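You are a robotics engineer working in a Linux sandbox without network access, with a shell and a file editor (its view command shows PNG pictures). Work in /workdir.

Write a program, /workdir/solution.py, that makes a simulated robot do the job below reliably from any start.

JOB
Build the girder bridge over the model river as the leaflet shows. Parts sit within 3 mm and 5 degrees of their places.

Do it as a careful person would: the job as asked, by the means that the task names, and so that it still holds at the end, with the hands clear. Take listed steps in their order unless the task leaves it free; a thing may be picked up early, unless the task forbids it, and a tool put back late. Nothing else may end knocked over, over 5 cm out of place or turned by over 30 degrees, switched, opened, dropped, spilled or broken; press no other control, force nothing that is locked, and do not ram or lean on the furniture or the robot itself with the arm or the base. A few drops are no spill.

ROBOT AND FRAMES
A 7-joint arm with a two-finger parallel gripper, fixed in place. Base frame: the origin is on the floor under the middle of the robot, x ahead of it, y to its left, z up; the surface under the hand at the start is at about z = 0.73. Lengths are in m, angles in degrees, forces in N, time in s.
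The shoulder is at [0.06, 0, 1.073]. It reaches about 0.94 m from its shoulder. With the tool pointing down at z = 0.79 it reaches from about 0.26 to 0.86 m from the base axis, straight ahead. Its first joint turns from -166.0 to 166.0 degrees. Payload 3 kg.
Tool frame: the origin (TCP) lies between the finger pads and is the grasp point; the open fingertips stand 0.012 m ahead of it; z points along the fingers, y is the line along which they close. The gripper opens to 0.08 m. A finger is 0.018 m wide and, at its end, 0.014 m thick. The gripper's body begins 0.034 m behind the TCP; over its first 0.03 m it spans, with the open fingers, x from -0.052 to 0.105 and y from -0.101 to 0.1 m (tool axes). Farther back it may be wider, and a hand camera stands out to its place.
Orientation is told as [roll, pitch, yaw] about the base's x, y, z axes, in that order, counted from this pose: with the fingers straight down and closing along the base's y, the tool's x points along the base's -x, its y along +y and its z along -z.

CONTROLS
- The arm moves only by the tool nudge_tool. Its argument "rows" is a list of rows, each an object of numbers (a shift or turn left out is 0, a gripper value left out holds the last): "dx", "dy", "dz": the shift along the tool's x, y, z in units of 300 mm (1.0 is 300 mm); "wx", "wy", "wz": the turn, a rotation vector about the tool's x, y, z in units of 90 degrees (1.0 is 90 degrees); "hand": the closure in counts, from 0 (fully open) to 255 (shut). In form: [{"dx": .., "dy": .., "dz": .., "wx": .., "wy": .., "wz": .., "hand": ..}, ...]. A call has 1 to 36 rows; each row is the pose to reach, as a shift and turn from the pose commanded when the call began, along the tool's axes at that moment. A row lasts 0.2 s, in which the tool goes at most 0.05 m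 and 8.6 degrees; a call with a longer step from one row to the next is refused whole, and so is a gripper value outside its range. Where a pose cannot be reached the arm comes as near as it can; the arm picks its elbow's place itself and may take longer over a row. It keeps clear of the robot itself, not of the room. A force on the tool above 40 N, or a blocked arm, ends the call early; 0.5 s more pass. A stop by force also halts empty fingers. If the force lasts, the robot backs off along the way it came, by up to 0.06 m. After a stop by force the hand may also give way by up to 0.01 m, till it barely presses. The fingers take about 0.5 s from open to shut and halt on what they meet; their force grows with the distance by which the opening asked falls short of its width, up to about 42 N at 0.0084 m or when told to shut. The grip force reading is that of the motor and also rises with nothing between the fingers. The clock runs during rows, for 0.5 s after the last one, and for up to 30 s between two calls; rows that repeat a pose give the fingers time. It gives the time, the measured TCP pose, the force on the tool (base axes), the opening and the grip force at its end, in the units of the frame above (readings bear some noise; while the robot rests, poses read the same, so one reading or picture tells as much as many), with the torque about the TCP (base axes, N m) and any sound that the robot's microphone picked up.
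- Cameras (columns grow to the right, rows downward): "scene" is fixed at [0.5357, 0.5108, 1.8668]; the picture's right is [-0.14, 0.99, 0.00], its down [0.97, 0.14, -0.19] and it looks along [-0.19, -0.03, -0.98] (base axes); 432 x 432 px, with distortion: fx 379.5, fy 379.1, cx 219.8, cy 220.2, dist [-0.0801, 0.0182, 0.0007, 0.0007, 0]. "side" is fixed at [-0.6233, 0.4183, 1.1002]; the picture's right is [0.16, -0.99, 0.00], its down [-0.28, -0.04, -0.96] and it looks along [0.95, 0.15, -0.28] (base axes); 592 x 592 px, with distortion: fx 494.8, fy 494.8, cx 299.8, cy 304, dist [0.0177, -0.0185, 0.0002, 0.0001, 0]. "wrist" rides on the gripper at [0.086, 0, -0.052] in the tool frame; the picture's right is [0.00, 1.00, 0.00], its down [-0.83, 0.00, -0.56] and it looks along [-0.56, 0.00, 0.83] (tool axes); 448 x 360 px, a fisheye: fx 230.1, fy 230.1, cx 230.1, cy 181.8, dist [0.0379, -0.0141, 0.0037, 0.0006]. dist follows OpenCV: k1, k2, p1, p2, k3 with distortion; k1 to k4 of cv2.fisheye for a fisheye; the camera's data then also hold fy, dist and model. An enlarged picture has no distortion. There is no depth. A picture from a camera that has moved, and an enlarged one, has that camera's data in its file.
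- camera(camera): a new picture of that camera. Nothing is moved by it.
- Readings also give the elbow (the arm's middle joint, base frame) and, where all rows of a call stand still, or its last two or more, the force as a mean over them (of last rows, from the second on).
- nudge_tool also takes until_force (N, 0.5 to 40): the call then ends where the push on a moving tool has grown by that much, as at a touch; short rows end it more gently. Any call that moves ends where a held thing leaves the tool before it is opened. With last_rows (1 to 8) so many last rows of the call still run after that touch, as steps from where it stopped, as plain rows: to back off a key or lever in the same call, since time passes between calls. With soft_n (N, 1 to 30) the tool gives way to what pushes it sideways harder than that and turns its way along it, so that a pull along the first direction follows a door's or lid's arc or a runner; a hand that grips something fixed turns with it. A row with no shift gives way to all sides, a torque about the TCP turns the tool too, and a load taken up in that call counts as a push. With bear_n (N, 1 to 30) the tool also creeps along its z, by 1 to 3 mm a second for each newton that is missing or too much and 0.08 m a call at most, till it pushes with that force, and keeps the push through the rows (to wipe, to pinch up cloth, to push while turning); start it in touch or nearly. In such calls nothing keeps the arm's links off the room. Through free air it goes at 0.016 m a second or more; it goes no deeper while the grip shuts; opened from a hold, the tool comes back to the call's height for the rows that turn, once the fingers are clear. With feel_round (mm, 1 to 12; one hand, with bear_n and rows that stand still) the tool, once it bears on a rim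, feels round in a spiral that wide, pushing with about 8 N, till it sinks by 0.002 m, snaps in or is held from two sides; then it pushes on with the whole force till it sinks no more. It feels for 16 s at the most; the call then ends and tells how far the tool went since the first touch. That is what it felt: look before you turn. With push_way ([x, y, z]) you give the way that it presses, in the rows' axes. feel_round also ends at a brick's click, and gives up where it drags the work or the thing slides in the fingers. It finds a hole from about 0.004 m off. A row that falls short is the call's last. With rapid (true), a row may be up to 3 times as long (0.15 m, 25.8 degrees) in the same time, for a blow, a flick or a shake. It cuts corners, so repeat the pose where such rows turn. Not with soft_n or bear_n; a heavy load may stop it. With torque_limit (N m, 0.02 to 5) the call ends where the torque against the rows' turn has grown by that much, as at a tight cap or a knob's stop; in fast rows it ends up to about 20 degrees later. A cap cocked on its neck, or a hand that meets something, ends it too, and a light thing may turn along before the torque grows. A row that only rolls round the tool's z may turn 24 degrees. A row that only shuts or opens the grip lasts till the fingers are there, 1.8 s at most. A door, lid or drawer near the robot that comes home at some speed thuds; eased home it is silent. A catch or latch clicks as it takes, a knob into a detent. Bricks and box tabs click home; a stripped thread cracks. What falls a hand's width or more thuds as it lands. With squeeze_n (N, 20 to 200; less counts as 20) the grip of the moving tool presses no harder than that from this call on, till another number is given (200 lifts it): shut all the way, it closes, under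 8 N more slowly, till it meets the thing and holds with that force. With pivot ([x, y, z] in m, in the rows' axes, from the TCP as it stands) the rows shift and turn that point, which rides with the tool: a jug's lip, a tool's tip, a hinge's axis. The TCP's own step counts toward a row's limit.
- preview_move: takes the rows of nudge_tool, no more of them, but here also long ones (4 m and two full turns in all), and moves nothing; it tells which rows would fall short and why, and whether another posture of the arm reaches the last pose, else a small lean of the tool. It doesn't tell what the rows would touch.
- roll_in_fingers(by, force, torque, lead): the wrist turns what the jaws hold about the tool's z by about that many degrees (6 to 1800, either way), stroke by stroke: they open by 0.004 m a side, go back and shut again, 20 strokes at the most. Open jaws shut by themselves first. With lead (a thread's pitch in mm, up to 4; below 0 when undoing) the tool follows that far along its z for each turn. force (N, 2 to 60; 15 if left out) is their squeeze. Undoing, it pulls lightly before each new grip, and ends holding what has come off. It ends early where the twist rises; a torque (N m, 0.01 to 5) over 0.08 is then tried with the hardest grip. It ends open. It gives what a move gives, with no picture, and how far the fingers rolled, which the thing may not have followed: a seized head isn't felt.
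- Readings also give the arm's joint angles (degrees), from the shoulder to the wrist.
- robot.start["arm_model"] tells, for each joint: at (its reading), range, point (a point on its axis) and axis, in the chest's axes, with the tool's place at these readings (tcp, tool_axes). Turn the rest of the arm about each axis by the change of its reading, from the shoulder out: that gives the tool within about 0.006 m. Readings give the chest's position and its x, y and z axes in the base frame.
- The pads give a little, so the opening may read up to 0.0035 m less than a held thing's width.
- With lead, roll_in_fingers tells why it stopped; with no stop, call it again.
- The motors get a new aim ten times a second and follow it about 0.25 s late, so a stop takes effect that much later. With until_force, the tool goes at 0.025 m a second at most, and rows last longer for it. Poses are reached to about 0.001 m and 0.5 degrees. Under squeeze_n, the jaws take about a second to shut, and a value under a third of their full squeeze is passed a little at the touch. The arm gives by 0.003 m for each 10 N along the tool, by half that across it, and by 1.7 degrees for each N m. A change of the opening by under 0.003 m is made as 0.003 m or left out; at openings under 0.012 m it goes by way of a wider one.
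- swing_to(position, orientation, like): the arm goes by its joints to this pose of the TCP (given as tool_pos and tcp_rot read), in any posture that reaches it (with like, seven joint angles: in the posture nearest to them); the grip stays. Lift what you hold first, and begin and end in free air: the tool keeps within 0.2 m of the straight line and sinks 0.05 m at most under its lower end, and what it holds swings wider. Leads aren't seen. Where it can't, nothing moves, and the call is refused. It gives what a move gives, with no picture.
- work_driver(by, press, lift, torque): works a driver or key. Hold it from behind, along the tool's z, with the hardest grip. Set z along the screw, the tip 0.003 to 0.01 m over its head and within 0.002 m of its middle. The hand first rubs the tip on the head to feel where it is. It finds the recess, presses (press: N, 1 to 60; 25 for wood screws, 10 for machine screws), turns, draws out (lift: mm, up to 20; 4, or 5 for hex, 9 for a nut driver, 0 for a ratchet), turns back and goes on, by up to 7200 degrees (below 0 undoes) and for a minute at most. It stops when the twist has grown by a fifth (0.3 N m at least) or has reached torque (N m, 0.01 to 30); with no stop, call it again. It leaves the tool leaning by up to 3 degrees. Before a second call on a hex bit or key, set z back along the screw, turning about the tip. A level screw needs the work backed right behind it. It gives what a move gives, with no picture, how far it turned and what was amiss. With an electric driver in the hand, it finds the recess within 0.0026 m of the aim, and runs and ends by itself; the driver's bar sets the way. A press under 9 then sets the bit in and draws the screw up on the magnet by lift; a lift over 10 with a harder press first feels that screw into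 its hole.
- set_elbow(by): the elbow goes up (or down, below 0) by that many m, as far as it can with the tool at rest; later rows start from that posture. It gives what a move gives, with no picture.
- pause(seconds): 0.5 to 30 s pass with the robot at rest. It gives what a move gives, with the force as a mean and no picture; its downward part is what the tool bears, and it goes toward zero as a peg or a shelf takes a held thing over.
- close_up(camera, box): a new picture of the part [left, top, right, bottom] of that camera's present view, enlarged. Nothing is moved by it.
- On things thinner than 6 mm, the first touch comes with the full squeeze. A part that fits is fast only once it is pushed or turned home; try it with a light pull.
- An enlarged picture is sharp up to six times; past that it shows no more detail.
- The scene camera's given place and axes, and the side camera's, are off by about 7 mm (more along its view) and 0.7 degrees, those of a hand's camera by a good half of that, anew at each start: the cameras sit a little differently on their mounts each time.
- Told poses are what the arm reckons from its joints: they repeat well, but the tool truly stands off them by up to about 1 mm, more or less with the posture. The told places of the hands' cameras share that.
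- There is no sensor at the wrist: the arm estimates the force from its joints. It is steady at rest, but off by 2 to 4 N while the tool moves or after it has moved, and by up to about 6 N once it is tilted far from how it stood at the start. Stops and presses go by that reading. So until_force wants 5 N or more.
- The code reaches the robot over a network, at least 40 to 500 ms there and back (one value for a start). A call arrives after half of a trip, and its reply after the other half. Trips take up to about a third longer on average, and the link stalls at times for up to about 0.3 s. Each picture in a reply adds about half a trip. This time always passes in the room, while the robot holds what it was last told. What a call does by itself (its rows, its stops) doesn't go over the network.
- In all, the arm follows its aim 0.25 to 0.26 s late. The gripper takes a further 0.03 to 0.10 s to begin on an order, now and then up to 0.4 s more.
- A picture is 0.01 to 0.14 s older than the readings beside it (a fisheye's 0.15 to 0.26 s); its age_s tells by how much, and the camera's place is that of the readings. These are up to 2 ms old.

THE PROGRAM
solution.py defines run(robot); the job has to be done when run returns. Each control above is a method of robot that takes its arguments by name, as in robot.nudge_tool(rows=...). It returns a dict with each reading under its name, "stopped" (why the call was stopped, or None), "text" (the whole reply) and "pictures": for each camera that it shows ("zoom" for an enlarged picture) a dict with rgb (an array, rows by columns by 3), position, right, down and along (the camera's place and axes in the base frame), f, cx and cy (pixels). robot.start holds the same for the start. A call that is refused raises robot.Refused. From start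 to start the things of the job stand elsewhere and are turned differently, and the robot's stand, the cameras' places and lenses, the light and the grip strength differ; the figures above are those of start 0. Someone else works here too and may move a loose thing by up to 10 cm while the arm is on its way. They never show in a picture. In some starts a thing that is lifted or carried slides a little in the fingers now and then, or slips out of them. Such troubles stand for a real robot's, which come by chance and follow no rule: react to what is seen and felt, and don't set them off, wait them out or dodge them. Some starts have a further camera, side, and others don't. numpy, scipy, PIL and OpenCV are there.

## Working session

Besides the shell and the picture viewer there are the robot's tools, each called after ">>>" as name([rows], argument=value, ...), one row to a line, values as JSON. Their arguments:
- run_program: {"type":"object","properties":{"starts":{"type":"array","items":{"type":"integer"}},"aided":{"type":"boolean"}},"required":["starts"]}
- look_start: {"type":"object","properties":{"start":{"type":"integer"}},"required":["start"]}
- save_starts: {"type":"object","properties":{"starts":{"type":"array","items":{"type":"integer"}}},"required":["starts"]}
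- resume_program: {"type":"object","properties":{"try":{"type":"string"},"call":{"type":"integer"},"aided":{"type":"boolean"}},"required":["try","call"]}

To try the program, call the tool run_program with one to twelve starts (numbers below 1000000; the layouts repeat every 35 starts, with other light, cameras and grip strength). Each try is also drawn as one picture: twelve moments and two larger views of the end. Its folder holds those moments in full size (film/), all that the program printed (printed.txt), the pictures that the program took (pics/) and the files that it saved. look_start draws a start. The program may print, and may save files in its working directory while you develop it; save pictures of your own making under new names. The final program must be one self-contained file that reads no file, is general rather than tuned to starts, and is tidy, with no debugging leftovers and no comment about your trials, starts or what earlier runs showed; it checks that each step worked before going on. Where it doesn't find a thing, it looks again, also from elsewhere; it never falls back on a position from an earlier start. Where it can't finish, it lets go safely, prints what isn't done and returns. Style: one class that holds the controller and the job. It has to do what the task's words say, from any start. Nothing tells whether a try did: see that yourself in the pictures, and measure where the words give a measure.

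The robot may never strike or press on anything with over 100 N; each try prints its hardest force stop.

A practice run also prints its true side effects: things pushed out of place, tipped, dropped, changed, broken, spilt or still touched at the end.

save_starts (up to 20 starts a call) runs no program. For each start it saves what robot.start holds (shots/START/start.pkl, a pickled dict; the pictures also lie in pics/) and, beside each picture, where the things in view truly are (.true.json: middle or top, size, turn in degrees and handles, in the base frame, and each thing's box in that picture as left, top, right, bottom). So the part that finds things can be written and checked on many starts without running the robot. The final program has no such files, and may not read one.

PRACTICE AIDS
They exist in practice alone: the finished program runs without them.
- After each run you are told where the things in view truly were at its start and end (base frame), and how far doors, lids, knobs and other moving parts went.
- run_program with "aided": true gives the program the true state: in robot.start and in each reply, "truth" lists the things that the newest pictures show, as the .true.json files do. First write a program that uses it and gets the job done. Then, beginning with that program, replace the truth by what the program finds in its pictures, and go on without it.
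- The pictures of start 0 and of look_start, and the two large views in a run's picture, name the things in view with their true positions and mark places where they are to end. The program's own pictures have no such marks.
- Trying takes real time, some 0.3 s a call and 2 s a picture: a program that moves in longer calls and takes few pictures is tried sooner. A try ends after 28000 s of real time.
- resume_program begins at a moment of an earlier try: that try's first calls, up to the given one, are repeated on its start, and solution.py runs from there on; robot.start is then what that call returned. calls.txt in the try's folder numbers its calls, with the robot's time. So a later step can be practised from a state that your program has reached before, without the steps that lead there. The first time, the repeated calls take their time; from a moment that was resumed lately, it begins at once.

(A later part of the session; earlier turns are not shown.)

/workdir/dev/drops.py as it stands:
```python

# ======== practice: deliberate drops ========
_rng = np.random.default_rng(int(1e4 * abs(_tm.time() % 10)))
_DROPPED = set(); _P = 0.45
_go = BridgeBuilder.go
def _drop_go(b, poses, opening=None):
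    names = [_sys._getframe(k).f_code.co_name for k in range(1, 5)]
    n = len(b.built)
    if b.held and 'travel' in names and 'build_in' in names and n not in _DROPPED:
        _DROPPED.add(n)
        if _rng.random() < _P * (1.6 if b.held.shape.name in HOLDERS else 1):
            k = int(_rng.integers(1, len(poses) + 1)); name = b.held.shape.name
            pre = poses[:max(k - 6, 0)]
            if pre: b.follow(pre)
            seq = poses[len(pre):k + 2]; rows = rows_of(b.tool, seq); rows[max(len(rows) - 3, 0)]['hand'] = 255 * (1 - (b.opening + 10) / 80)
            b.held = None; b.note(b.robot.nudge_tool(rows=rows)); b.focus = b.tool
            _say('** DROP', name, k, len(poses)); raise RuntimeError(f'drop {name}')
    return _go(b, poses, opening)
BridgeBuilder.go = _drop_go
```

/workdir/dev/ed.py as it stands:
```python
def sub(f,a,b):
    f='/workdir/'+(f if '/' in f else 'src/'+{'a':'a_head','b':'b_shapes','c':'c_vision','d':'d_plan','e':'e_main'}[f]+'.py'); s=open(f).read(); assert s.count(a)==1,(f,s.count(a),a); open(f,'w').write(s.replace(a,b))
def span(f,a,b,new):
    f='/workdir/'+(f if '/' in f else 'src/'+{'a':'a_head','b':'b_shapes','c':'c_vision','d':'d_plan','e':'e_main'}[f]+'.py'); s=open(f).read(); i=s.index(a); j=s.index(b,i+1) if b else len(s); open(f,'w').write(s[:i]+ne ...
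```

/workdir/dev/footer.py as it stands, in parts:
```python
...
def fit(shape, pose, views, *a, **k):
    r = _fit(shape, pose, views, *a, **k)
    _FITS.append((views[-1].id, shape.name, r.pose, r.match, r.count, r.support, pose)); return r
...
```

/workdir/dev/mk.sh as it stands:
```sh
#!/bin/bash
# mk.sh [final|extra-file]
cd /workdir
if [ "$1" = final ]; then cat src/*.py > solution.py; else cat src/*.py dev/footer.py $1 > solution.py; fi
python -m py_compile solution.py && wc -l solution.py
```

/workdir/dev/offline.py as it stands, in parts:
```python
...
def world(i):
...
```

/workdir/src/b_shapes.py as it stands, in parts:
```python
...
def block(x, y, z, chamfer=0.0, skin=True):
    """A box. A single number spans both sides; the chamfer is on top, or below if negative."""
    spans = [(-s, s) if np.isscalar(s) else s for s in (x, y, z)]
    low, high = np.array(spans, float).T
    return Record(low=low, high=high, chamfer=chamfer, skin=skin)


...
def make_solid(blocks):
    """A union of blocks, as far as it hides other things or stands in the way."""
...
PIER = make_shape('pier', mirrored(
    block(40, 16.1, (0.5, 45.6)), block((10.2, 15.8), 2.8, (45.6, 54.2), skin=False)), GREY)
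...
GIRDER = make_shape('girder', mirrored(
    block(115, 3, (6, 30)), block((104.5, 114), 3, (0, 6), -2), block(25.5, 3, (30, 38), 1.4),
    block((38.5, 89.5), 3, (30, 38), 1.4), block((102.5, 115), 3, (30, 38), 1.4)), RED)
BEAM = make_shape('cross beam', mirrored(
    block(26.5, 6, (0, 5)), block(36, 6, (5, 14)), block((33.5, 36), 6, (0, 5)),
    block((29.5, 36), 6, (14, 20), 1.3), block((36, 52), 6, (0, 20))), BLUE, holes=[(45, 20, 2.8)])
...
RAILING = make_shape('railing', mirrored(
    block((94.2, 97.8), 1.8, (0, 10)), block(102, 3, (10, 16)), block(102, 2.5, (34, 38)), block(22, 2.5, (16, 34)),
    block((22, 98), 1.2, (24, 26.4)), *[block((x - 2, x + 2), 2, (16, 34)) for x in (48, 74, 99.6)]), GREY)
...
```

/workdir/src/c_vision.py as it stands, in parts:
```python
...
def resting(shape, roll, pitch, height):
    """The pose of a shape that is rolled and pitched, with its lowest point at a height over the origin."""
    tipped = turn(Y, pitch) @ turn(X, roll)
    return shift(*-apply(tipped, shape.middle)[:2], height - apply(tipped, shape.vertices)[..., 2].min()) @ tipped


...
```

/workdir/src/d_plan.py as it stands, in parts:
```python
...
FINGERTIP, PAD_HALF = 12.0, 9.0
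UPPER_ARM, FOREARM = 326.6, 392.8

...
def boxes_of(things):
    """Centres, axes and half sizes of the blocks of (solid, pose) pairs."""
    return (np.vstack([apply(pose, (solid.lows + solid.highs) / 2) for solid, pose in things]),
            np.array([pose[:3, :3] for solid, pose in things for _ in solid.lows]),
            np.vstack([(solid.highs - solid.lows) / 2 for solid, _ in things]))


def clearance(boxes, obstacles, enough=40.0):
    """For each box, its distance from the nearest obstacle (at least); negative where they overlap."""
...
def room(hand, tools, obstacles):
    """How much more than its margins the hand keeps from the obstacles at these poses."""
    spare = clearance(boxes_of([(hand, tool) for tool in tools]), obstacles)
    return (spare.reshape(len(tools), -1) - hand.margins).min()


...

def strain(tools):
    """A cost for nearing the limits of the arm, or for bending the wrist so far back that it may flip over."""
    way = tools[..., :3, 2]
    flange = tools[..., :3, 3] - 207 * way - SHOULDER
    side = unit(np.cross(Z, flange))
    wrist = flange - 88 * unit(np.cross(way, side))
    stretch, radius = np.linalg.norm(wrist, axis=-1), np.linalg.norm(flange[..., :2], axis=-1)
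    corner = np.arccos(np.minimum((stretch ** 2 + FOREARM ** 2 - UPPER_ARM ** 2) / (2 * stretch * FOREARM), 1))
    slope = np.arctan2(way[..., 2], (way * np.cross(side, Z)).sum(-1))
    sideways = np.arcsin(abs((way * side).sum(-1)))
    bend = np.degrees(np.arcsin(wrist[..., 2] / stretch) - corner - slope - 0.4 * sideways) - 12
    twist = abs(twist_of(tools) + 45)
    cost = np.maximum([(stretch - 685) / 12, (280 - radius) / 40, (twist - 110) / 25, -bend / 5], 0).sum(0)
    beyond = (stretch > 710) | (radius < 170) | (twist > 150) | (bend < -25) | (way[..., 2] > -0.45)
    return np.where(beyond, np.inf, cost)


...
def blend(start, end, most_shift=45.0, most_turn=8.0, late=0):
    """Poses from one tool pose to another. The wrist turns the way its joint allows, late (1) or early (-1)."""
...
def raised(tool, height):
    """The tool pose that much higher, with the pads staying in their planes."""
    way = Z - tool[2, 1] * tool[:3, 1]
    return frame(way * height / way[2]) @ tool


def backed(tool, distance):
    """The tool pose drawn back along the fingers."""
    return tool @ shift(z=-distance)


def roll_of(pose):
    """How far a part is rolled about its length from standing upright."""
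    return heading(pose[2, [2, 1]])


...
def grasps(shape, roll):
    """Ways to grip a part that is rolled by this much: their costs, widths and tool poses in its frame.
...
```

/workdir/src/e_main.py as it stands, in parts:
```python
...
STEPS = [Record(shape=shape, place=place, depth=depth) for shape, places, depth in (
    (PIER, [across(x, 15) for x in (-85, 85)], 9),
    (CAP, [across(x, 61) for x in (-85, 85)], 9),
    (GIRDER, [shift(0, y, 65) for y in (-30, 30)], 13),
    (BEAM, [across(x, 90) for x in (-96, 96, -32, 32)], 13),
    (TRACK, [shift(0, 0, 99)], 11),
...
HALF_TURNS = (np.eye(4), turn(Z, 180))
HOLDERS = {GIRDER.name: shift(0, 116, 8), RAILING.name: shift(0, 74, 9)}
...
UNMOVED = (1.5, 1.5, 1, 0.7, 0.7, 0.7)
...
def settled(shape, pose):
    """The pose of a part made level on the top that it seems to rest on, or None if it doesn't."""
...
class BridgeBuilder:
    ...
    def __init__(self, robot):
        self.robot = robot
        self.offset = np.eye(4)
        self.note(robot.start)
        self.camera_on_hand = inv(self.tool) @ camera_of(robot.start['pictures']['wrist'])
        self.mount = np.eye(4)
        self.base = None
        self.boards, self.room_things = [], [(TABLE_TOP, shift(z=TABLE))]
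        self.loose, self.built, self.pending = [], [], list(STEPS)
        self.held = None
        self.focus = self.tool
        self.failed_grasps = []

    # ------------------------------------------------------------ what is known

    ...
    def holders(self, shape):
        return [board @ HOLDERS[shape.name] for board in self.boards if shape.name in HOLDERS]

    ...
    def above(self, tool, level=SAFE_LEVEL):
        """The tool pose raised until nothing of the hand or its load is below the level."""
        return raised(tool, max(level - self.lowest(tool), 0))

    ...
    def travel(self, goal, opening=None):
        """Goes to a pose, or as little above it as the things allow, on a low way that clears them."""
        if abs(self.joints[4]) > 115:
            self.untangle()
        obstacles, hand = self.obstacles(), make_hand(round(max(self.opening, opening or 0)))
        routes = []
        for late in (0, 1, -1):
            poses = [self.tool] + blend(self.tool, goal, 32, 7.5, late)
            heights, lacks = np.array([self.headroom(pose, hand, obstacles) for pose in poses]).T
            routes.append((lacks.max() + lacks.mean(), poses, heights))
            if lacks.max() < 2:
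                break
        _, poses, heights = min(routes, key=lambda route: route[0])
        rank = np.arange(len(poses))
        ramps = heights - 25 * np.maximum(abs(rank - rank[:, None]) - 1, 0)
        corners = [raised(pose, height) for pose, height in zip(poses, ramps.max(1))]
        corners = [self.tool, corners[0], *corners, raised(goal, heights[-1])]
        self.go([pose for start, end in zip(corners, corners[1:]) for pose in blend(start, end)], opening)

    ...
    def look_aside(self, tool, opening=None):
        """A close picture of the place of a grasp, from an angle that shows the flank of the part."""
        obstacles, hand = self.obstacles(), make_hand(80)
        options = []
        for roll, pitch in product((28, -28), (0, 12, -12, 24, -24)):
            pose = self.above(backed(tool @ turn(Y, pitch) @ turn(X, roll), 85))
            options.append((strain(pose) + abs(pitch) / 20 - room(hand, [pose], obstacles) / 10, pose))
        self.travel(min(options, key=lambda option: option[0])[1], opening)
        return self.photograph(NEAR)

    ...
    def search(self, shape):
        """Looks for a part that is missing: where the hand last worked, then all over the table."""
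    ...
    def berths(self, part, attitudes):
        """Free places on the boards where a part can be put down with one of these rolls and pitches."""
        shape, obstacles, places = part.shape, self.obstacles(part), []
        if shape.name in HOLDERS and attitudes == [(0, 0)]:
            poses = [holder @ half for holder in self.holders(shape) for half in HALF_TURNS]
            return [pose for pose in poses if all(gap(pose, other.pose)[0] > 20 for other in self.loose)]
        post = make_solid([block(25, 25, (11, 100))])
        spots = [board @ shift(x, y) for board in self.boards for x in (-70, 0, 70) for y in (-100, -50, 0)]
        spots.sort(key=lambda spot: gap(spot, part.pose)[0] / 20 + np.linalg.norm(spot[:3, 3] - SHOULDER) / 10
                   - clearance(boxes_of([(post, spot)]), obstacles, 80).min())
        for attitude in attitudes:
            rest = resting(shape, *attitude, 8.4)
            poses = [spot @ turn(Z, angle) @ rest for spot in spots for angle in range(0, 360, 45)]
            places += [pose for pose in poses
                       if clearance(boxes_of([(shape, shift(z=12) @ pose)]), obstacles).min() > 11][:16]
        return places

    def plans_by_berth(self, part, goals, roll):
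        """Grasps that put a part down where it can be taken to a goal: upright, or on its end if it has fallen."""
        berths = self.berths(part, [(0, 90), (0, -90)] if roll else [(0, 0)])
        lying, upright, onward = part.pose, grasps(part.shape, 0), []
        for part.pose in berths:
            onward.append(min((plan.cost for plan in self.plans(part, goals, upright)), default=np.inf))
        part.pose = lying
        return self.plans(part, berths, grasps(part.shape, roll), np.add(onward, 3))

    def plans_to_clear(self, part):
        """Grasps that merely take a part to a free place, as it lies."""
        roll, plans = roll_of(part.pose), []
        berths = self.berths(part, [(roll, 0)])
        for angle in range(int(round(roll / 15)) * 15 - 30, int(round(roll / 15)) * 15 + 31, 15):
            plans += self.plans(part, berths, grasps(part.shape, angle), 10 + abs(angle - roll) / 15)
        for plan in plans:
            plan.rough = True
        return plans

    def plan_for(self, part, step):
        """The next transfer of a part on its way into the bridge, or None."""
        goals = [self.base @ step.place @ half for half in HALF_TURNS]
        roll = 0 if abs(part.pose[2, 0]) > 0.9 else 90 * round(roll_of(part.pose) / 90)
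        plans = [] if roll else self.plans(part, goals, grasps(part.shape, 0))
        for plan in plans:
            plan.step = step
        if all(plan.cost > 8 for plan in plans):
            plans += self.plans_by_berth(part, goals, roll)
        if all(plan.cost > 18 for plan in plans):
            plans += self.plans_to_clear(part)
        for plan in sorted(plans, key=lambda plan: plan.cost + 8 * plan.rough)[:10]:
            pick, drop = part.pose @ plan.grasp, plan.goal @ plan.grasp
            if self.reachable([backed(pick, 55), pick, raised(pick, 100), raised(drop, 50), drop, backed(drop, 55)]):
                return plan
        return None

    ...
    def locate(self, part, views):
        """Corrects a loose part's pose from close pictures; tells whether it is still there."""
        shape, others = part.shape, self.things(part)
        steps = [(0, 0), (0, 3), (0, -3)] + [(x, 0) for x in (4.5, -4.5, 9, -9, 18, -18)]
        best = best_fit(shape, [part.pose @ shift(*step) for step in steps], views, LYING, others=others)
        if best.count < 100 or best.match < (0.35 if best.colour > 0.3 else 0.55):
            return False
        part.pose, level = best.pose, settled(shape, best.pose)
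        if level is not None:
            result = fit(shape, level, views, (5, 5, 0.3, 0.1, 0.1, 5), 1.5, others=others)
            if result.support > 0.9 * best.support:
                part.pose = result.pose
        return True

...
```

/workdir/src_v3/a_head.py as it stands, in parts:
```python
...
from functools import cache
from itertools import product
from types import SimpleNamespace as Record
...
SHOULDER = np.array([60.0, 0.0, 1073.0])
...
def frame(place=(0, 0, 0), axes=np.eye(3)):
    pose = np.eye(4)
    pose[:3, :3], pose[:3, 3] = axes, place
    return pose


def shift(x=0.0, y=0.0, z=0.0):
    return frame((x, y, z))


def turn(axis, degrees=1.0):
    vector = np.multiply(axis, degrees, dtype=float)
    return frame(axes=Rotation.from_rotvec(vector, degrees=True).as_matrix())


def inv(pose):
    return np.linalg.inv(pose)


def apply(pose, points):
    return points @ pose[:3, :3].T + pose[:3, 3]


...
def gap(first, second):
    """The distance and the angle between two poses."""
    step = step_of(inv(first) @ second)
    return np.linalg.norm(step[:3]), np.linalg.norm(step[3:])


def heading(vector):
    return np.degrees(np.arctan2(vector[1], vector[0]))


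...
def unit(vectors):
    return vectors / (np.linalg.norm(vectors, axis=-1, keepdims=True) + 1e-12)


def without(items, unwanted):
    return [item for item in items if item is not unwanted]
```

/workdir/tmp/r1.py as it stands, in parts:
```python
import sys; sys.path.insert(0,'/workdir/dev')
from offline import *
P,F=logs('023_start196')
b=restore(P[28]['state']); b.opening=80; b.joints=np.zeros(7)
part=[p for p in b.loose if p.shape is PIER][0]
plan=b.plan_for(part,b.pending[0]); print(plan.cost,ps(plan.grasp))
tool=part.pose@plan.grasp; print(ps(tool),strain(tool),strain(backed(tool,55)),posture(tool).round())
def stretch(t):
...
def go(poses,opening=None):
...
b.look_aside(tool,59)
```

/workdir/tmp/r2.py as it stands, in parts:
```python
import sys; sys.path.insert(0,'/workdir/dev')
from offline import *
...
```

```bash
cd /workdir; cp -r src src_v4; cat > tmp/e5.py <<'EOF'
import sys; sys.path.insert(0,'/workdir/dev')
from ed import *
sub('d', '''def strain(tools):
    """A cost for nearing the limits of the arm, or for bending the wrist so far back that it may flip over."""
    way = tools[..., :3, 2]
    flange = tools[..., :3, 3] - 207 * way - SHOULDER
    side = unit(np.cross(Z, flange))
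    wrist = flange - 88 * unit(np.cross(way, side))
''', '''def wrist_of(tools):
    """The places of the flange and of the wrist as seen from the shoulder, and the normal of the arm's plane."""
    flange = tools[..., :3, 3] - 207 * tools[..., :3, 2] - SHOULDER
    side = unit(np.cross(Z, flange))
    return flange, flange - 88 * unit(np.cross(tools[..., :3, 2], side)), side


def within_reach(tool):
    """The tool pose, drawn toward the shoulder if the arm would have to straighten for it."""
    wrist = wrist_of(tool)[1]
    return frame(unit(wrist * (1, 1, 0)) * min(LONGEST - np.linalg.norm(wrist), 0)) @ tool


def strain(tools):
    """A cost for nearing the limits of the arm, or for bending the wrist so far back that it may flip over."""
    way, (flange, wrist, side) = tools[..., :3, 2], wrist_of(tools)
''')
sub('d', "UPPER_ARM, FOREARM = 326.6, 392.8", "UPPER_ARM, FOREARM, LONGEST = 326.6, 392.8, 710.0")
sub('d', "beyond = (stretch > 710)", "beyond = (stretch > LONGEST)")
sub('d', "return np.where(beyond, np.inf, cost)", "return cost + 100 * beyond")
sub('d', "np.arccos(np.minimum((stretch", "np.arccos(np.minimum((stretch")
sub('e', "poses = [self.tool] + blend(self.tool, goal, 32, 7.5, late)", "poses = [self.tool] + [within_reach(pose) for pose in blend(self.tool, goal, 32, 7.5, late)]")
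sub('e', "raised(goal, heights[-1])]", "raised(poses[-1], heights[-1])]")
sub('e', '''        for roll, pitch in product((28, -28), (0, 12, -12, 24, -24)):
            pose = self.above(backed(tool @ turn(Y, pitch) @ turn(X, roll), 85))
            options.append((strain(pose) + abs(pitch) / 20 - room(hand, [pose], obstacles) / 10, pose))
''', '''        for roll, pitch, yaw in product((28, -28), (0, 12, -12, 24, -24), (0, 30, -30)):
            pose = self.above(backed(tool @ turn(tool[2, :3], yaw) @ turn(Y, pitch) @ turn(X, roll), 85))
            options.append((strain(pose) + (abs(pitch) + abs(yaw)) / 20 - room(hand, [pose], obstacles) / 10, pose))
''')
sub('e', '''        if best.count < 100 or best.match < (0.35 if best.colour > 0.3 else 0.55):
            return False
''', '''        latest = fit(shape, best.pose, views[-1:], UNMOVED, 0.5, others=others)
        if best.count < 100 or best.match < (0.35 if best.colour > 0.3 else 0.55) or latest.match < 0.33:
            return False
''')
span('e', '''        """Free places on the boards where''', '''    def plans_by_berth''', '''        """Free places, on the boards or between them, where a part can rest with one of these rolls and pitches."""
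        shape, obstacles = part.shape, self.obstacles(part)
        if shape.name in HOLDERS and attitudes == [(0, 0)]:
            poses = [holder @ half for holder in self.holders(shape) for half in HALF_TURNS]
            return [pose for pose in poses if all(gap(pose, other.pose)[0] > 20 for other in self.loose)]
        post = make_solid([block(25, 25, (3, 100))])
        spots = [board @ shift(x, y, 8) for board in self.boards for x in (-70, 0, 70) for y in (-100, -50, 0)]
        spots.sort(key=lambda spot: gap(spot, part.pose)[0] / 20 + np.linalg.norm(spot[:3, 3] - SHOULDER) / 10
                   - clearance(boxes_of([(post, spot)]), obstacles, 80).min())
        if len(self.boards) == 2:
            spots.insert(0, frame(np.mean([apply(board, -115 * Y) for board in self.boards], axis=0)))
        rests = [resting(shape, *attitude, 0.4) for attitude in attitudes]
        poses = (spot @ turn(Z, angle) @ rest for spot in spots for angle in range(0, 360, 30) for rest in rests)
        free = (pose for pose in poses if clearance(boxes_of([(shape, shift(z=12) @ pose)]), obstacles).min() > 11)
        return list(islice(free, 36 * len(rests)))

''')
sub('a', "from itertools import product", "from itertools import islice, product")
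span('e', '''    def plans_to_clear''', '''    def plan_for''', '''    def plans_to_clear(self, part):
        """Grasps that merely take a part, as it lies, to a free place: any one, so that a second try differs."""
        roll, plans = roll_of(part.pose), []
        berths = self.berths(part, [(roll, 0)])
        extras = 10 + self.chance.random(len(berths))
        for angle in range(int(round(roll / 15)) * 15 - 30, int(round(roll / 15)) * 15 + 31, 15):
            plans += self.plans(part, berths, grasps(part.shape, angle), extras + abs(angle - roll) / 15)
        for plan in plans:
            plan.rough = True
        return plans

''')
sub('e', "if all(plan.cost > 18 for plan in plans):", "if all(plan.cost > 18 for plan in plans) and (not plans or settled(part.shape, part.pose) is None):")
sub('e', "        self.failed_grasps = []\n", "        self.failed_grasps = []\n        self.chance = np.random.default_rng(0)\n")
EOF
cat dev/ed.py; python tmp/e5.py; dev/mk.sh; python tmp/r1.py | tail -3; python tmp/r2.py 023_start209 38 | awk '$0 !~ /inf|\[\]/'
```

```text
def sub(f,a,b):
    f='/workdir/'+(f if '/' in f else 'src/'+{'a':'a_head','b':'b_shapes','c':'c_vision','d':'d_plan','e':'e_main'}[f]+'.py'); s=open(f).read(); assert s.count(a)==1,(f,s.count(a),a); open(f,'w').write(s.replace(a,b))
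def span(f,a,b,new):
    f='/workdir/'+(f if '/' in f else 'src/'+{'a':'a_head','b':'b_shapes','c':'c_vision','d':'d_plan','e':'e_main'}[f]+'.py'); s=open(f).read(); i=s.index(a); j=s.index(b,i+1) if b else len(s); open(f,'w').write(s[:i]+new+s[j:])
1549 solution.py
[ 116.  690.  865. -115.   36.  -17.    0.] 0.0 564
[ 125.  691.  849. -117.   43.  -19.    0.] 0.0 570
[ 125.  691.  849. -117.   43.  -19.    0.] 0.0 570
38 [297.6 610.4 754.8][  90.   -0. -137.]
[408.1 388.5 769.9][  0. -90.   0.] 15.3 (np.float64(6.6), '[ 0.  13.6 23. ][ 90.   0. -35.]')
[357.  374.8 769.9][-150.  -90.    0.] 4.0 (np.float64(9.2), '[ 0.  18.5 23. ][100.   0. -30.]')
[367.1 364.8 769.9][-120.  -90.    0.] 4.9 (np.float64(5.3), '[ 0.  13.5 23. ][ 90.   0. -30.]')
[380.7 361.1 769.9][-90. -90.   0.] 4.9 (np.float64(4.7), '[ 0.  13.5 23. ][ 90.   0. -30.]')
[394.4 364.8 769.9][-60. -90.   0.] 4.2 (np.float64(5.5), '[ 0.  13.5 23. ][ 90.   0. -30.]')
[404.4 374.8 769.9][-30. -90.   0.] 3.0 (np.float64(6.5), '[ 0.  13.6 23. ][ 90.   0. -35.]')
15.958526134490967<sys>:0: UserWarning: Gimbal lock detected. Setting third angle to zero since it is not possible to uniquely determine all angles.
```

```bash
cd /workdir; cat > tmp/s3.py <<'EOF'
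import re,glob,numpy as np
for f in sorted(glob.glob('/workdir/runs/0[12]*/log.txt')):
    L=open(f).read().split('\n'); last=None
    for i,l in enumerate(L):
        m=re.search(r"nudge\S* (\d+) (\[.*?\]) t=(\S+) \[(.*?)\]",l)
        if not m: continue
        p=np.array(m[4].split(),float)
        if 'sque' in m[2]: last=(float(m[3]),p)
        if i+1<len(L) and 'slipped' in L[i+1] and last:
            print(f.split('/')[-2],L[i+1].split('the ')[1].split(' has')[0],f'dt={float(m[3])-last[0]:.1f} dxy={np.linalg.norm((p-last[1])[:2]):.0f} dz={p[2]-last[1][2]:.0f}',m[1],re.findall(r'row \d+',l))
EOF
python tmp/s3.py; ls -d runs/01[3-7]* runs/02[13]* | wc -l
```

```text
014_start101 pier dt=5.3 dxy=360 dz=36 16 ['row 14']
014_start91 cross beam dt=3.9 dxy=79 dz=76 11 ['row 6']
015_start108 railing dt=3.2 dxy=24 dz=41 15 ['row 3']
015_start109 track dt=2.9 dxy=16 dz=63 14 ['row 4']
021_start126 pier dt=1.4 dxy=1 dz=22 4 ['row 4']
021_start143 cap dt=1.4 dxy=3 dz=22 4 ['row 4']
021_start143 girder dt=1.6 dxy=1 dz=22 4 ['row 4']
021_start143 cross beam dt=1.4 dxy=1 dz=22 4 ['row 4']
023_start194 cap dt=4.0 dxy=171 dz=49 15 ['row 8']
023_start194 railing dt=3.0 dxy=37 dz=41 22 ['row 5']
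023_start196 pier dt=3.1 dxy=87 dz=46 23 ['row 7']
023_start209 track dt=1.4 dxy=1 dz=22 4 ['row 4']
50
```

```bash
cd /workdir; cat > tmp/e6.py <<'EOF'
import sys; sys.path.insert(0,'/workdir/dev')
from ed import *
sub('e', '''        free = (pose for pose in poses if clearance(boxes_of([(shape, shift(z=12) @ pose)]), obstacles).min() > 11)
        return list(islice(free, 36 * len(rests)))
''', '''
        def fit_for_it(pose):
            # A long, thin part that stands on its end may topple, and must then still come to lie on a board.
            if shape.high[0] > 60 and abs(pose[2, 0]) > 0.9:
                toppled = apply(pose, shape.middle + np.outer((1, -1), shape.high[0] * Y))
                if not any((abs(apply(inv(board), toppled))[:, :2] < (135, 160)).all() for board in self.boards):
                    return False
            return clearance(boxes_of([(shape, shift(z=12) @ pose)]), obstacles).min() > 11

        return list(islice(filter(fit_for_it, poses), 36 * len(rests)))
''')
EOF
python tmp/e6.py; dev/mk.sh; cat > dev/mc.py <<'EOF'
"""Monte-Carlo of the planner for fallen parts: mc.py seed count"""
import sys; sys.path.insert(0,'/workdir/dev')
from offline import *
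import warnings; warnings.simplefilter('ignore')
seed,count=int(sys.argv[1]),int(sys.argv[2])
for c in range(seed,seed+count):
    rng=np.random.default_rng(c); lay=int(rng.integers(35)); n=int(rng.choice([0,1,2,3,4,4,5,5,6,7,8,9,10,10,11,11,12,12]))
    b=world(lay)
    for step in STEPS[:n+1]:
        cand=[p for p in b.loose if p.shape is step.shape]
        if not cand: continue
        part=max(cand,key=lambda part: part.pose[2, 2] - gap(part.pose, b.base @ step.place)[0] / 2000)
        b.loose=without(b.loose,part)
        if step is not STEPS[n]: b.built.append(b.pending.pop(0))
    step=STEPS[n]; origin=part.pose; sh=step.shape
    roll=90 if sh in (GIRDER,RAILING) else int(rng.choice([90,90,180] if sh is BEAM or sh is PIER else [180]))
    roll*=int(rng.choice([1,-1]))
    for k in range(300):
        s=rng.random()**2*0.7; xy=origin[:2,3]*(1-s)+b.base[:2,3]*s+rng.normal(0,15+k/5,2)
        ok=False
        for z in (730.4,738.4):
            pose=shift(*xy)@turn(Z,heading(origin[:,0])+rng.normal(0,30))@resting(sh,roll,0,z)
            cl=clearance(boxes_of([(sh,pose)]),b.obstacles()).min()
            if 0<cl<0.6: ok=True; break
        if ok: break
    else: print(c,'no place'); continue
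    part.pose=pose; b.loose.append(part); out=[]; t0=time.time()
    for k in range(6):
        plan=b.plan_for(part,step)
        if not plan: out.append('FAIL'); break
        b.tool=plan.goal@plan.grasp
        out.append(f'{"direct" if plan.step else "clear" if plan.rough else "berth"}:{plan.cost:.1f}')
        if plan.step: break
        part.pose=plan.goal
    else: out.append('LOOP')
    print(c,'lay',lay,n,sh.name,roll,f'r={np.linalg.norm(xy-SHOULDER[:2]):.0f}',' '.join(out),f'{time.time()-t0:.0f}s',flush=True)
EOF
export OMP_NUM_THREADS=1 OPENBLAS_NUM_THREADS=1; (timeout 560 python dev/mc.py 0 30 > tmp/o1.txt 2>&1 &) ; timeout 560 python dev/mc.py 100 30 > tmp/o2.txt 2>&1; sleep 5; cat tmp/o1.txt tmp/o2.txt
```

```text
1557 solution.py
Traceback (most recent call last):
  File "/workdir/dev/mc.py", line 16, in <module>
    roll=90 if sh in (GIRDER,RAILING) else int(rng.choice([90,90,180] if sh is BEAM or sh is PIER else [180]))
               ^^^^^^^^^^^^^^^^^^^^^^
ValueError: The truth value of an array with more than one element is ambiguous. Use a.any() or a.all()
Traceback (most recent call last):
  File "/workdir/dev/mc.py", line 16, in <module>
    roll=90 if sh in (GIRDER,RAILING) else int(rng.choice([90,90,180] if sh is BEAM or sh is PIER else [180]))
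               ^^^^^^^^^^^^^^^^^^^^^^
ValueError: operands could not be broadcast together with shapes (8,3) (13,3) 
```

```bash
cd /workdir; sed -i 's/sh in (GIRDER,RAILING)/sh.name in HOLDERS/' dev/mc.py; export OMP_NUM_THREADS=1 OPENBLAS_NUM_THREADS=1; (timeout 560 python dev/mc.py 0 30 > tmp/o1.txt 2>&1 &) ; timeout 560 python dev/mc.py 100 30 > tmp/o2.txt 2>&1; sleep 5; cat tmp/o1.txt tmp/o2.txt
```

```text
0 lay 29 9 cross beam 90 r=482 berth:8.2 direct:2.7 15s
1 lay 16 7 cross beam -180 r=417 berth:8.2 direct:3.4 4s
2 lay 29 4 girder 90 r=777 clear:11.5 berth:15.4 direct:5.0 22s
3 lay 28 1 pier 90 r=786 berth:21.0 direct:6.7 2s
4 lay 25 12 railing -90 r=731 berth:20.3 direct:4.0 5s
5 lay 23 11 railing 90 r=699 berth:21.3 direct:7.5 4s
6 lay 15 7 cross beam 90 r=703 berth:18.6 direct:6.2 11s
7 lay 33 9 cross beam -180 r=535 berth:7.8 direct:3.0 5s
8 lay 25 4 girder 90 r=815 FAIL 15s
9 lay 14 11 railing -90 r=642 berth:17.3 direct:5.4 4s
10 lay 27 12 railing 90 r=642 berth:15.6 direct:4.1 5s
11 lay 4 2 cap -180 r=552 berth:9.4 direct:2.9 3s
12 lay 21 4 girder -90 r=817 berth:19.4 direct:5.7 14s
13 lay 31 11 railing -90 r=659 berth:18.2 direct:5.1 5s
14 lay 5 11 railing -90 r=597 berth:17.5 direct:4.9 3s
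15 lay 32 10 track -180 r=601 berth:16.1 direct:8.5 15s
16 lay 18 8 cross beam 180 r=477 berth:11.8 direct:1.7 6s
17 lay 25 11 railing 90 r=624 berth:17.7 direct:4.3 3s
18 lay 31 5 girder 90 r=711 berth:20.5 direct:4.9 11s
19 lay 20 5 girder 90 r=752 clear:24.0 berth:13.5 direct:1.5 11s
20 lay 31 4 girder 90 r=796 berth:21.3 direct:5.1 14s
21 lay 10 11 railing 90 r=548 berth:15.6 direct:4.0 4s
22 lay 26 5 girder -90 r=676 berth:20.3 direct:2.6 13s
23 lay 1 10 track 180 r=616 berth:15.6 berth:8.1 direct:0.9 13s
100 lay 26 11 railing 90 r=675 berth:19.8 direct:4.4 4s
101 lay 10 12 railing -90 r=631 berth:14.5 direct:3.9 4s
102 lay 15 2 cap -180 r=541 berth:10.0 direct:2.6 2s
103 lay 19 4 girder 90 r=645 berth:19.6 direct:3.6 11s
104 lay 24 11 railing 90 r=762 clear:10.1 clear:10.1 clear:10.2 clear:10.0 berth:25.2 direct:7.1 27s
105 lay 9 9 cross beam -180 r=719 berth:6.9 direct:1.6 9s
106 lay 19 12 railing 90 r=648 berth:18.1 direct:6.8 6s
107 lay 3 9 cross beam 180 r=505 berth:7.5 direct:2.0 7s
108 lay 0 11 railing -90 r=579 berth:16.1 direct:4.6 3s
109 lay 19 7 cross beam -90 r=461 berth:15.8 direct:3.6 13s
110 lay 20 12 railing -90 r=669 berth:15.6 direct:3.9 3s
111 lay 16 2 cap -180 r=490 berth:8.4 direct:2.5 2s
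112 lay 6 2 cap -180 r=462 berth:8.9 direct:2.5 2s
113 lay 10 1 pier 180 r=524 berth:8.3 direct:3.0 10s
114 lay 5 10 track -180 r=581 berth:18.0 direct:9.9 13s
115 lay 21 10 track 180 r=593 berth:16.2 direct:8.4 11s
116 lay 8 3 cap -180 r=507 berth:9.5 direct:3.2 2s
117 lay 4 11 railing 90 r=665 berth:21.7 direct:8.3 5s
118 lay 13 12 railing -90 r=532 clear:10.4 berth:17.0 direct:5.6 14s
119 lay 14 12 railing -90 r=677 berth:16.9 direct:5.0 3s
120 lay 11 11 railing 90 r=619 berth:18.1 direct:5.6 4s
121 lay 9 9 cross beam 90 r=638 berth:8.5 direct:2.9 9s
122 lay 30 11 railing 90 r=503 berth:16.2 direct:4.9 3s
123 lay 0 10 track -180 r=514 berth:17.4 direct:10.0 11s
124 lay 30 11 railing -90 r=513 berth:17.0 direct:5.1 3s
125 lay 15 11 railing 90 r=519 berth:24.6 direct:4.2 3s
126 lay 10 0 pier -90 r=668 berth:7.6 direct:2.2 4s
127 lay 17 1 pier 90 r=582 berth:13.6 direct:5.2 3s
128 lay 24 9 cross beam 180 r=559 berth:6.8 direct:1.7 29s
129 lay 19 5 girder 90 r=558 berth:14.4 direct:3.9 13s
```

```bash
cd /workdir; dev/mk.sh dev/drops.py
```

```text
1576 solution.py
```

>>> run_program(starts=[211,215,219,222,230,235], aided=true)

```text
start 211: the program ran to its end; ended at 865 s after 287 calls; force stops 0; side effects: none; picture: runs/024_start211/film.png
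truly, at the start (base frame, m): river base middle [0.442, 0.447, 0.742], turned -138.0 degrees; stone pier middle [0.218, 0.664, 0.765], turned 135.0 degrees; pier cap middle [0.141, 0.592, 0.746], turned -46.0 degrees; plate girder middle [0.315, 0.72, 0.757], turned -46.0 degrees; cross beam middle [0.155, 0.746, 0.747], turned 24.0 degrees; cross beam middle [0.248, 0.527, 0.748], turned -19.0 degrees; bridge railing middle [0.285, 0.691, 0.758], turned -46.0 degrees; stone pier middle [0.631, 0.039, 0.765], turned 170.0 degrees; pier cap middle [0.609, 0.128, 0.746], turned -48.0 degrees; plate girder middle [0.749, 0.292, 0.757], turned -48.0 degrees; cross beam middle [0.528, 0.252, 0.748], turned -171.0 degrees; cross beam middle [0.457, 0.215, 0.746], turned -105.0 degrees; bridge railing middle [0.718, 0.264, 0.758], turned -48.0 degrees; track deck middle [0.669, 0.221, 0.747], turned -48.0 degrees; bridge parts board middle [0.232, 0.639, 0.743], turned -46.0 degrees
truly, at the end (base frame, m): river base middle [0.442, 0.447, 0.742], turned -138.0 degrees; stone pier middle [0.379, 0.391, 0.773], turned -139.0 degrees; pier cap middle [0.379, 0.391, 0.8], turned -137.0 degrees; plate girder middle [0.463, 0.426, 0.815], turned -138.0 degrees; cross beam middle [0.155, 0.746, 0.747], turned 24.0 degrees; cross beam middle [0.248, 0.527, 0.748], turned -19.0 degrees; bridge railing middle [0.285, 0.691, 0.758], turned -46.0 degrees; stone pier middle [0.505, 0.504, 0.773], turned -139.0 degrees; pier cap middle [0.505, 0.504, 0.8], turned 42.0 degrees; plate girder middle [0.507, 0.399, 0.744], turned -131.0 degrees; cross beam middle [0.528, 0.252, 0.748], turned -171.0 degrees; cross beam middle [0.457, 0.215, 0.746], turned -105.0 degrees; bridge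 railing middle [0.718, 0.264, 0.758], turned -48.0 degrees; track deck middle [0.67, 0.221, 0.747], turned -49.0 degrees; bridge leaflet middle [0.689, 0.663, 0.863], turned -46.0 degrees; bridge deck board middle [0.663, 0.215, 0.743], turned -48.0 degrees
Trouble: drop pier.
Trouble: drop girder.
Trouble: there is no way to grip the girder.
Trouble: there is no way to grip the girder.
Trouble: there is no way to grip the girder.
Trouble: there is no way to grip the girder.
Trouble: there is no way to grip the girder.
Trouble: there is no way to grip the girder.
Trouble: there is no way to grip the girder.
Trouble: there is no way to grip the girder.
Trouble: there is no way to grip the girder.
Trouble: there is no way to grip the girder.
Trouble: there is no way to grip the girder.
Trouble: there is no way to grip the girder.
Trouble: there is no way to grip the girder.
Not built in: girder, cross beam, cross beam, cross beam, cross beam, track, railing, railing

start 215: the program ran to its end; ended at 1221 s after 640 calls; force stops 0; side effects: none; picture: runs/024_start215/film.png
truly, at the start (base frame, m): river base middle [0.412, 0.468, 0.742], turned 30.0 degrees; stone pier middle [0.069, 0.648, 0.765], turned -44.0 degrees; pier cap middle [0.258, 0.633, 0.746], turned -153.0 degrees; plate girder middle [0.293, 0.749, 0.757], turned -54.0 degrees; cross beam middle [0.218, 0.574, 0.748], turned 38.0 degrees; cross beam middle [0.138, 0.772, 0.748], turned -140.0 degrees; bridge railing middle [0.259, 0.724, 0.758], turned -54.0 degrees; stone pier middle [0.592, 0.093, 0.765], turned 123.0 degrees; pier cap middle [0.544, 0.173, 0.746], turned -45.0 degrees; plate girder middle [0.675, 0.345, 0.757], turned -45.0 degrees; cross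 beam middle [0.499, 0.218, 0.748], turned -45.0 degrees; cross beam middle [0.463, 0.255, 0.748], turned -45.0 degrees; bridge railing middle [0.646, 0.315, 0.758], turned -45.0 degrees; track deck middle [0.599, 0.269, 0.747], turned -45.0 degrees; bridge deck board middle [0.593, 0.263, 0.743], turned -45.0 degrees
truly, at the end (base frame, m): river base middle [0.412, 0.468, 0.742], turned 30.0 degrees; stone pier middle [0.338, 0.426, 0.773], turned 30.0 degrees; pier cap middle [0.485, 0.511, 0.8], turned -150.0 degrees; plate girder middle [0.427, 0.443, 0.815], turned -150.0 degrees; cross beam middle [0.218, 0.574, 0.748], turned 38.0 degrees; cross beam middle [0.138, 0.772, 0.748], turned -140.0 degrees; bridge railing middle [0.259, 0.724, 0.758], turned -54.0 degrees; stone pier middle [0.485, 0.511, 0.773], turned -150.0 degrees; pier cap middle [0.338, 0.426, 0.8], turned 30.0 degrees; plate girder middle [0.675, 0.345, 0.757], turned -45.0 degrees; cross beam middle [0.464, 0.232, 0.744], turned -39.0 degrees; cross beam middle [0.451, 0.267, 0.744], turned -38.0 degrees; bridge railing middle [0.646, 0.315, 0.758], turned -46.0 degrees; track deck middle [0.6, 0.269, 0.747], turned -45.0 degrees; bridge deck board middle [0.593, 0.263, 0.743], turned -45.0 degrees; bridge leaflet middle [0.659, 0.658, 0.863], turned -42.0 degrees
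Trouble: drop cap.
Trouble: the cap is not where it was.
Trouble: drop girder.
Trouble: the girder cannot be made out in the fingers.
Trouble: the girder cannot be made out in the fingers.
Trouble: the girder cannot be made out in the fingers.
Trouble: the girder cannot be made out in the fingers.
Trouble: the girder cannot be made out in the fingers.
Trouble: the girder cannot be made out in the fingers.
Trouble: the girder cannot be made out in the fingers.
Trouble: the girder cannot be made out in the fingers.
Trouble: the girder cannot be made out in the fingers.
Trouble: the girder cannot be made out in the fingers.
Trouble: the girder cannot be made out in the fingers.
Trouble: the girder cannot be made out in the fingers.
Not built in: girder, cross beam, cross beam, cross beam, cross beam, track, railing, railing

start 219: the program ran to its end; ended at 1010 s after 386 calls; force stops 0; side effects: none; picture: runs/024_start219/film.png
truly, at the start (base frame, m): river base middle [0.482, 0.413, 0.742], turned 57.0 degrees; stone pier middle [0.158, 0.603, 0.765], turned -161.0 degrees; pier cap middle [0.181, 0.76, 0.746], turned -126.0 degrees; plate girder middle [0.346, 0.748, 0.757], turned -42.0 degrees; cross beam middle [0.147, 0.719, 0.748], turned 41.0 degrees; cross beam middle [0.323, 0.603, 0.748], turned 123.0 degrees; bridge railing middle [0.318, 0.717, 0.758], turned -42.0 degrees; stone pier middle [0.708, 0.093, 0.765], turned -84.0 degrees; pier cap middle [0.651, 0.142, 0.746], turned -46.0 degrees; plate girder middle [0.785, 0.311, 0.757], turned -46.0 degrees; cross beam middle [0.607, 0.187, 0.748], turned -46.0 degrees; cross beam middle [0.525, 0.193, 0.748], turned 161.0 degrees; bridge railing middle [0.755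, 0.282, 0.758], turned -46.0 degrees; track deck middle [0.708, 0.237, 0.747], turned -46.0 degrees; bridge deck board middle [0.701, 0.231, 0.743], turned -46.0 degrees
truly, at the end (base frame, m): river base middle [0.482, 0.414, 0.742], turned 57.0 degrees; stone pier middle [0.435, 0.342, 0.773], turned -123.0 degrees; pier cap middle [0.528, 0.485, 0.8], turned -123.0 degrees; plate girder middle [0.244, 0.842, 0.733], turned 48.0 degrees; cross beam middle [0.149, 0.716, 0.747], turned 41.0 degrees; cross beam middle [0.243, 0.642, 0.748], turned 116.0 degrees; bridge railing middle [0.321, 0.714, 0.758], turned -42.0 degrees; stone pier middle [0.528, 0.485, 0.773], turned 57.0 degrees; pier cap middle [0.435, 0.343, 0.8], turned 57.0 degrees; plate girder middle [0.507, 0.398, 0.815], turned -123.0 degrees; cross beam middle [0.62, 0.173, 0.744], turned -47.0 degrees; cross beam middle [0.521, 0.195, 0.748], turned 159.0 degrees; bridge railing middle [0.755, 0.282, 0.758], turned -46.0 degrees; track deck middle [0.708, 0.237, 0.747], turned -46.0 degrees; bridge parts board middle [0.272, 0.659, 0.743], turned -42.0 degrees; green plug middle [0.078, 1.073, 0.737], turned -45.0 degrees
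Trouble: drop pier.
Trouble: the pier has slipped from the fingers.
Trouble: drop girder.
Trouble: the arm fell short of its aim.
Trouble: the fingers did not close on the girder.
Trouble: the fingers did not close on the girder.
Trouble: there is no way to grip the girder.
Trouble: there is no way to grip the girder.
Trouble: there is no way to grip the girder.
Trouble: there is no way to grip the girder.
Trouble: there is no way to grip the girder.
Trouble: there is no way to grip the girder.
Trouble: there is no way to grip the girder.
Trouble: the fingers did not close on the girder.
Trouble: there is no way to grip the girder.
Not built in: girder, cross beam, cross beam, cross beam, cross beam, track, railing, railing

start 222: the program ran to its end; ended at 3029 s after 803 calls; force stops 1, the hardest at 40 N; side effects: none; picture: runs/024_start222/film.png
truly, at the start (base frame, m): river base middle [0.414, 0.363, 0.742], turned -120.0 degrees; stone pier middle [0.158, 0.632, 0.765], turned 99.0 degrees; pier cap middle [0.073, 0.569, 0.746], turned 66.0 degrees; plate girder middle [0.329, 0.653, 0.757], turned -49.0 degrees; cross beam middle [0.179, 0.525, 0.748], turned 134.0 degrees; cross beam middle [0.204, 0.429, 0.748], turned 130.0 degrees; bridge railing middle [0.298, 0.626, 0.758], turned -49.0 degrees; stone pier middle [0.647, 0.032, 0.765], turned -37.0 degrees; pier cap middle [0.592, 0.074, 0.746], turned -37.0 degrees; plate girder middle [0.699, 0.261, 0.757], turned -37.0 degrees; cross beam middle [0.523, 0.086, 0.748], turned -68.0 degrees; cross beam middle [0.485, 0.137, 0.748], turned 153.0 degrees; bridge railing middle [0.674, 0.228, 0.758], turned -37.0 degrees; track deck middle [0.634, 0.176, 0.747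], turned -37.0 degrees; bridge deck board middle [0.629, 0.169, 0.743], turned -37.0 degrees
truly, at the end (base frame, m): river base middle [0.414, 0.363, 0.742], turned -120.0 degrees; stone pier middle [0.456, 0.436, 0.773], turned 60.0 degrees; pier cap middle [0.457, 0.436, 0.8], turned -120.0 degrees; plate girder middle [0.44, 0.347, 0.815], turned -120.0 degrees; cross beam middle [0.18, 0.526, 0.748], turned 135.0 degrees; cross beam middle [0.205, 0.429, 0.748], turned 130.0 degrees; bridge railing middle [0.298, 0.626, 0.758], turned -49.0 degrees; stone pier middle [0.371, 0.289, 0.773], turned 60.0 degrees; pier cap middle [0.372, 0.289, 0.8], turned 60.0 degrees; plate girder middle [0.132, -0.164, 0.049], turned 62.0 degrees; cross beam middle [0.521, 0.085, 0.748], turned -67.0 degrees; cross beam middle [0.486, 0.137, 0.748], turned 156.0 degrees; bridge railing middle [0.674, 0.228, 0.758], turned -37.0 degrees; track deck middle [0.635, 0.177, 0.747], turned -37.0 degrees; bridge deck board middle [0.629, 0.169, 0.743], turned -37.0 degrees
Trouble: drop pier.
Trouble: drop cap.
Trouble: drop cap.
Trouble: the cap is not where it was.
Trouble: the cap is not where it was.
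Trouble: drop girder.
Trouble: the girder is not where it was.
Trouble: no girder is to be seen.
Trouble: no girder is to be seen.
Trouble: no girder is to be seen.
Trouble: no girder is to be seen.
Trouble: no girder is to be seen.
Trouble: no girder is to be seen.
Trouble: no girder is to be seen.
Trouble: no girder is to be seen.
Not built in: girder, cross beam, cross beam, cross beam, cross beam, track, railing, railing

start 230: the program ran to its end; ended at 4526 s after 1000 calls; force stops 0; side effects: gb girder b on the floor; picture: runs/024_start230/film.png
truly, at the start (base frame, m): river base middle [0.221, 0.482, 0.742], turned 137.0 degrees; stone pier middle [-0.031, 0.768, 0.765], turned -142.0 degrees; pier cap middle [-0.116, 0.663, 0.746], turned -20.0 degrees; plate girder middle [0.088, 0.817, 0.757], turned -40.0 degrees; cross beam middle [0.051, 0.698, 0.748], turned 37.0 degrees; cross beam middle [-0.024, 0.627, 0.748], turned -96.0 degrees; bridge railing middle [0.062, 0.784, 0.758], turned -40.0 degrees; stone pier middle [0.439, 0.046, 0.762], turned 136.0 degrees; pier cap middle [0.396, 0.125, 0.746], turned -53.0 degrees; plate girder middle [0.535, 0.352, 0.757], turned -39.0 degrees; cross beam middle [0.375, 0.206, 0.748], turned -39.0 degrees; cross beam middle [0.305, 0.26, 0.748], turned -152.0 degrees; bridge railing middle [0.509, 0.319, 0.758], turned -39.0 degrees; track deck middle [0.468, 0.269, 0.747], turned -39.0 degrees; bridge parts board middle [0.014, 0.727, 0.743], turned -40.0 degrees
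truly, at the end (base frame, m): river base middle [0.221, 0.482, 0.742], turned 137.0 degrees; stone pier middle [0.159, 0.541, 0.773], turned 136.0 degrees; pier cap middle [0.159, 0.54, 0.8], turned -43.0 degrees; plate girder middle [0.241, 0.504, 0.815], turned -43.0 degrees; cross beam middle [0.051, 0.698, 0.748], turned 37.0 degrees; cross beam middle [-0.024, 0.627, 0.748], turned -96.0 degrees; bridge railing middle [0.062, 0.784, 0.758], turned -40.0 degrees; stone pier middle [0.282, 0.423, 0.773], turned 136.0 degrees; pier cap middle [0.283, 0.424, 0.8], turned -43.0 degrees; plate girder middle [0.286, -0.17, 0.028], turned -36.0 degrees; cross beam middle [0.375, 0.208, 0.748], turned -39.0 degrees; cross beam middle [0.306, 0.262, 0.748], turned -152.0 degrees; bridge railing middle [0.51, 0.32, 0.758], turned -39.0 degrees; track deck middle [0.469, 0.269, 0.747], turned -39.0 degrees; bridge deck board middle [0.463, 0.262, 0.743], turned -39.0 degrees
Trouble: drop pier.
Trouble: drop girder.
Trouble: drop girder.
Trouble: no girder is to be seen.
Trouble: no girder is to be seen.
Trouble: no girder is to be seen.
Trouble: no girder is to be seen.
Trouble: no girder is to be seen.
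Trouble: no girder is to be seen.
Trouble: no girder is to be seen.
Trouble: no girder is to be seen.
Trouble: no girder is to be seen.
Trouble: no girder is to be seen.
Trouble: no girder is to be seen.
Trouble: no girder is to be seen.
Not built in: girder, cross beam, cross beam, cross beam, cross beam, track, railing, railing

start 235: the program ran to its end; ended at 903 s after 511 calls; force stops 0; side effects: none; picture: runs/024_start235/film.png
truly, at the start (base frame, m): river base middle [0.432, 0.451, 0.742], turned 27.0 degrees; stone pier middle [0.26, 0.614, 0.765], turned 111.0 degrees; pier cap middle [0.051, 0.628, 0.746], turned 142.0 degrees; plate girder middle [0.261, 0.749, 0.757], turned -40.0 degrees; cross beam middle [0.128, 0.555, 0.748], turned 130.0 degrees; cross beam middle [0.17, 0.67, 0.748], turned -168.0 degrees; bridge railing middle [0.234, 0.717, 0.758], turned -40.0 degrees; stone pier middle [0.634, 0.076, 0.765], turned 44.0 degrees; pier cap middle [0.541, 0.132, 0.746], turned 101.0 degrees; plate girder middle [0.708, 0.328, 0.757], turned -47.0 degrees; cross beam middle [0.489, 0.2, 0.748], turned 114.0 degrees; cross beam middle [0.673, 0.116, 0.747], turned -128.0 degrees; bridge railing middle [0.677, 0.299, 0.758], turned -47.0 degrees; track deck middle [0.63, 0.255, 0.747], turned -47.0 degrees; bridge deck board middle [0.623, 0.249, 0.743], turned -47.0 degrees
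truly, at the end (base frame, m): river base middle [0.432, 0.451, 0.742], turned 27.0 degrees; stone pier middle [0.356, 0.413, 0.773], turned -153.0 degrees; pier cap middle [0.508, 0.489, 0.8], turned 27.0 degrees; plate girder middle [0.419, 0.478, 0.815], turned 27.0 degrees; cross beam middle [0.404, 0.436, 0.831], turned 27.0 degrees; cross beam middle [0.519, 0.494, 0.831], turned -153.0 degrees; bridge railing middle [0.453, 0.41, 0.85], turned -153.0 degrees; stone pier middle [0.508, 0.489, 0.773], turned -153.0 degrees; pier cap middle [0.356, 0.412, 0.8], turned -153.0 degrees; plate girder middle [0.447, 0.424, 0.815], turned -153.0 degrees; cross beam middle [0.347, 0.407, 0.831], turned -153.0 degrees; cross beam middle [0.462, 0.465, 0.831], turned -153.0 degrees; bridge railing middle [0.413, 0.491, 0.85], turned -153.0 degrees; track deck middle [0.433, 0.451, 0.838], turned 27.0 degrees; bridge leaflet middle [0.665, 0.714, 0.863], turned -39.0 degrees; bridge deck board middle [0.625, 0.25, 0.743], turned -47.0 degrees
Trouble: drop pier.
Trouble: drop girder.
Trouble: drop girder.
Trouble: drop cross beam.
Trouble: drop railing.
The bridge is built.
```

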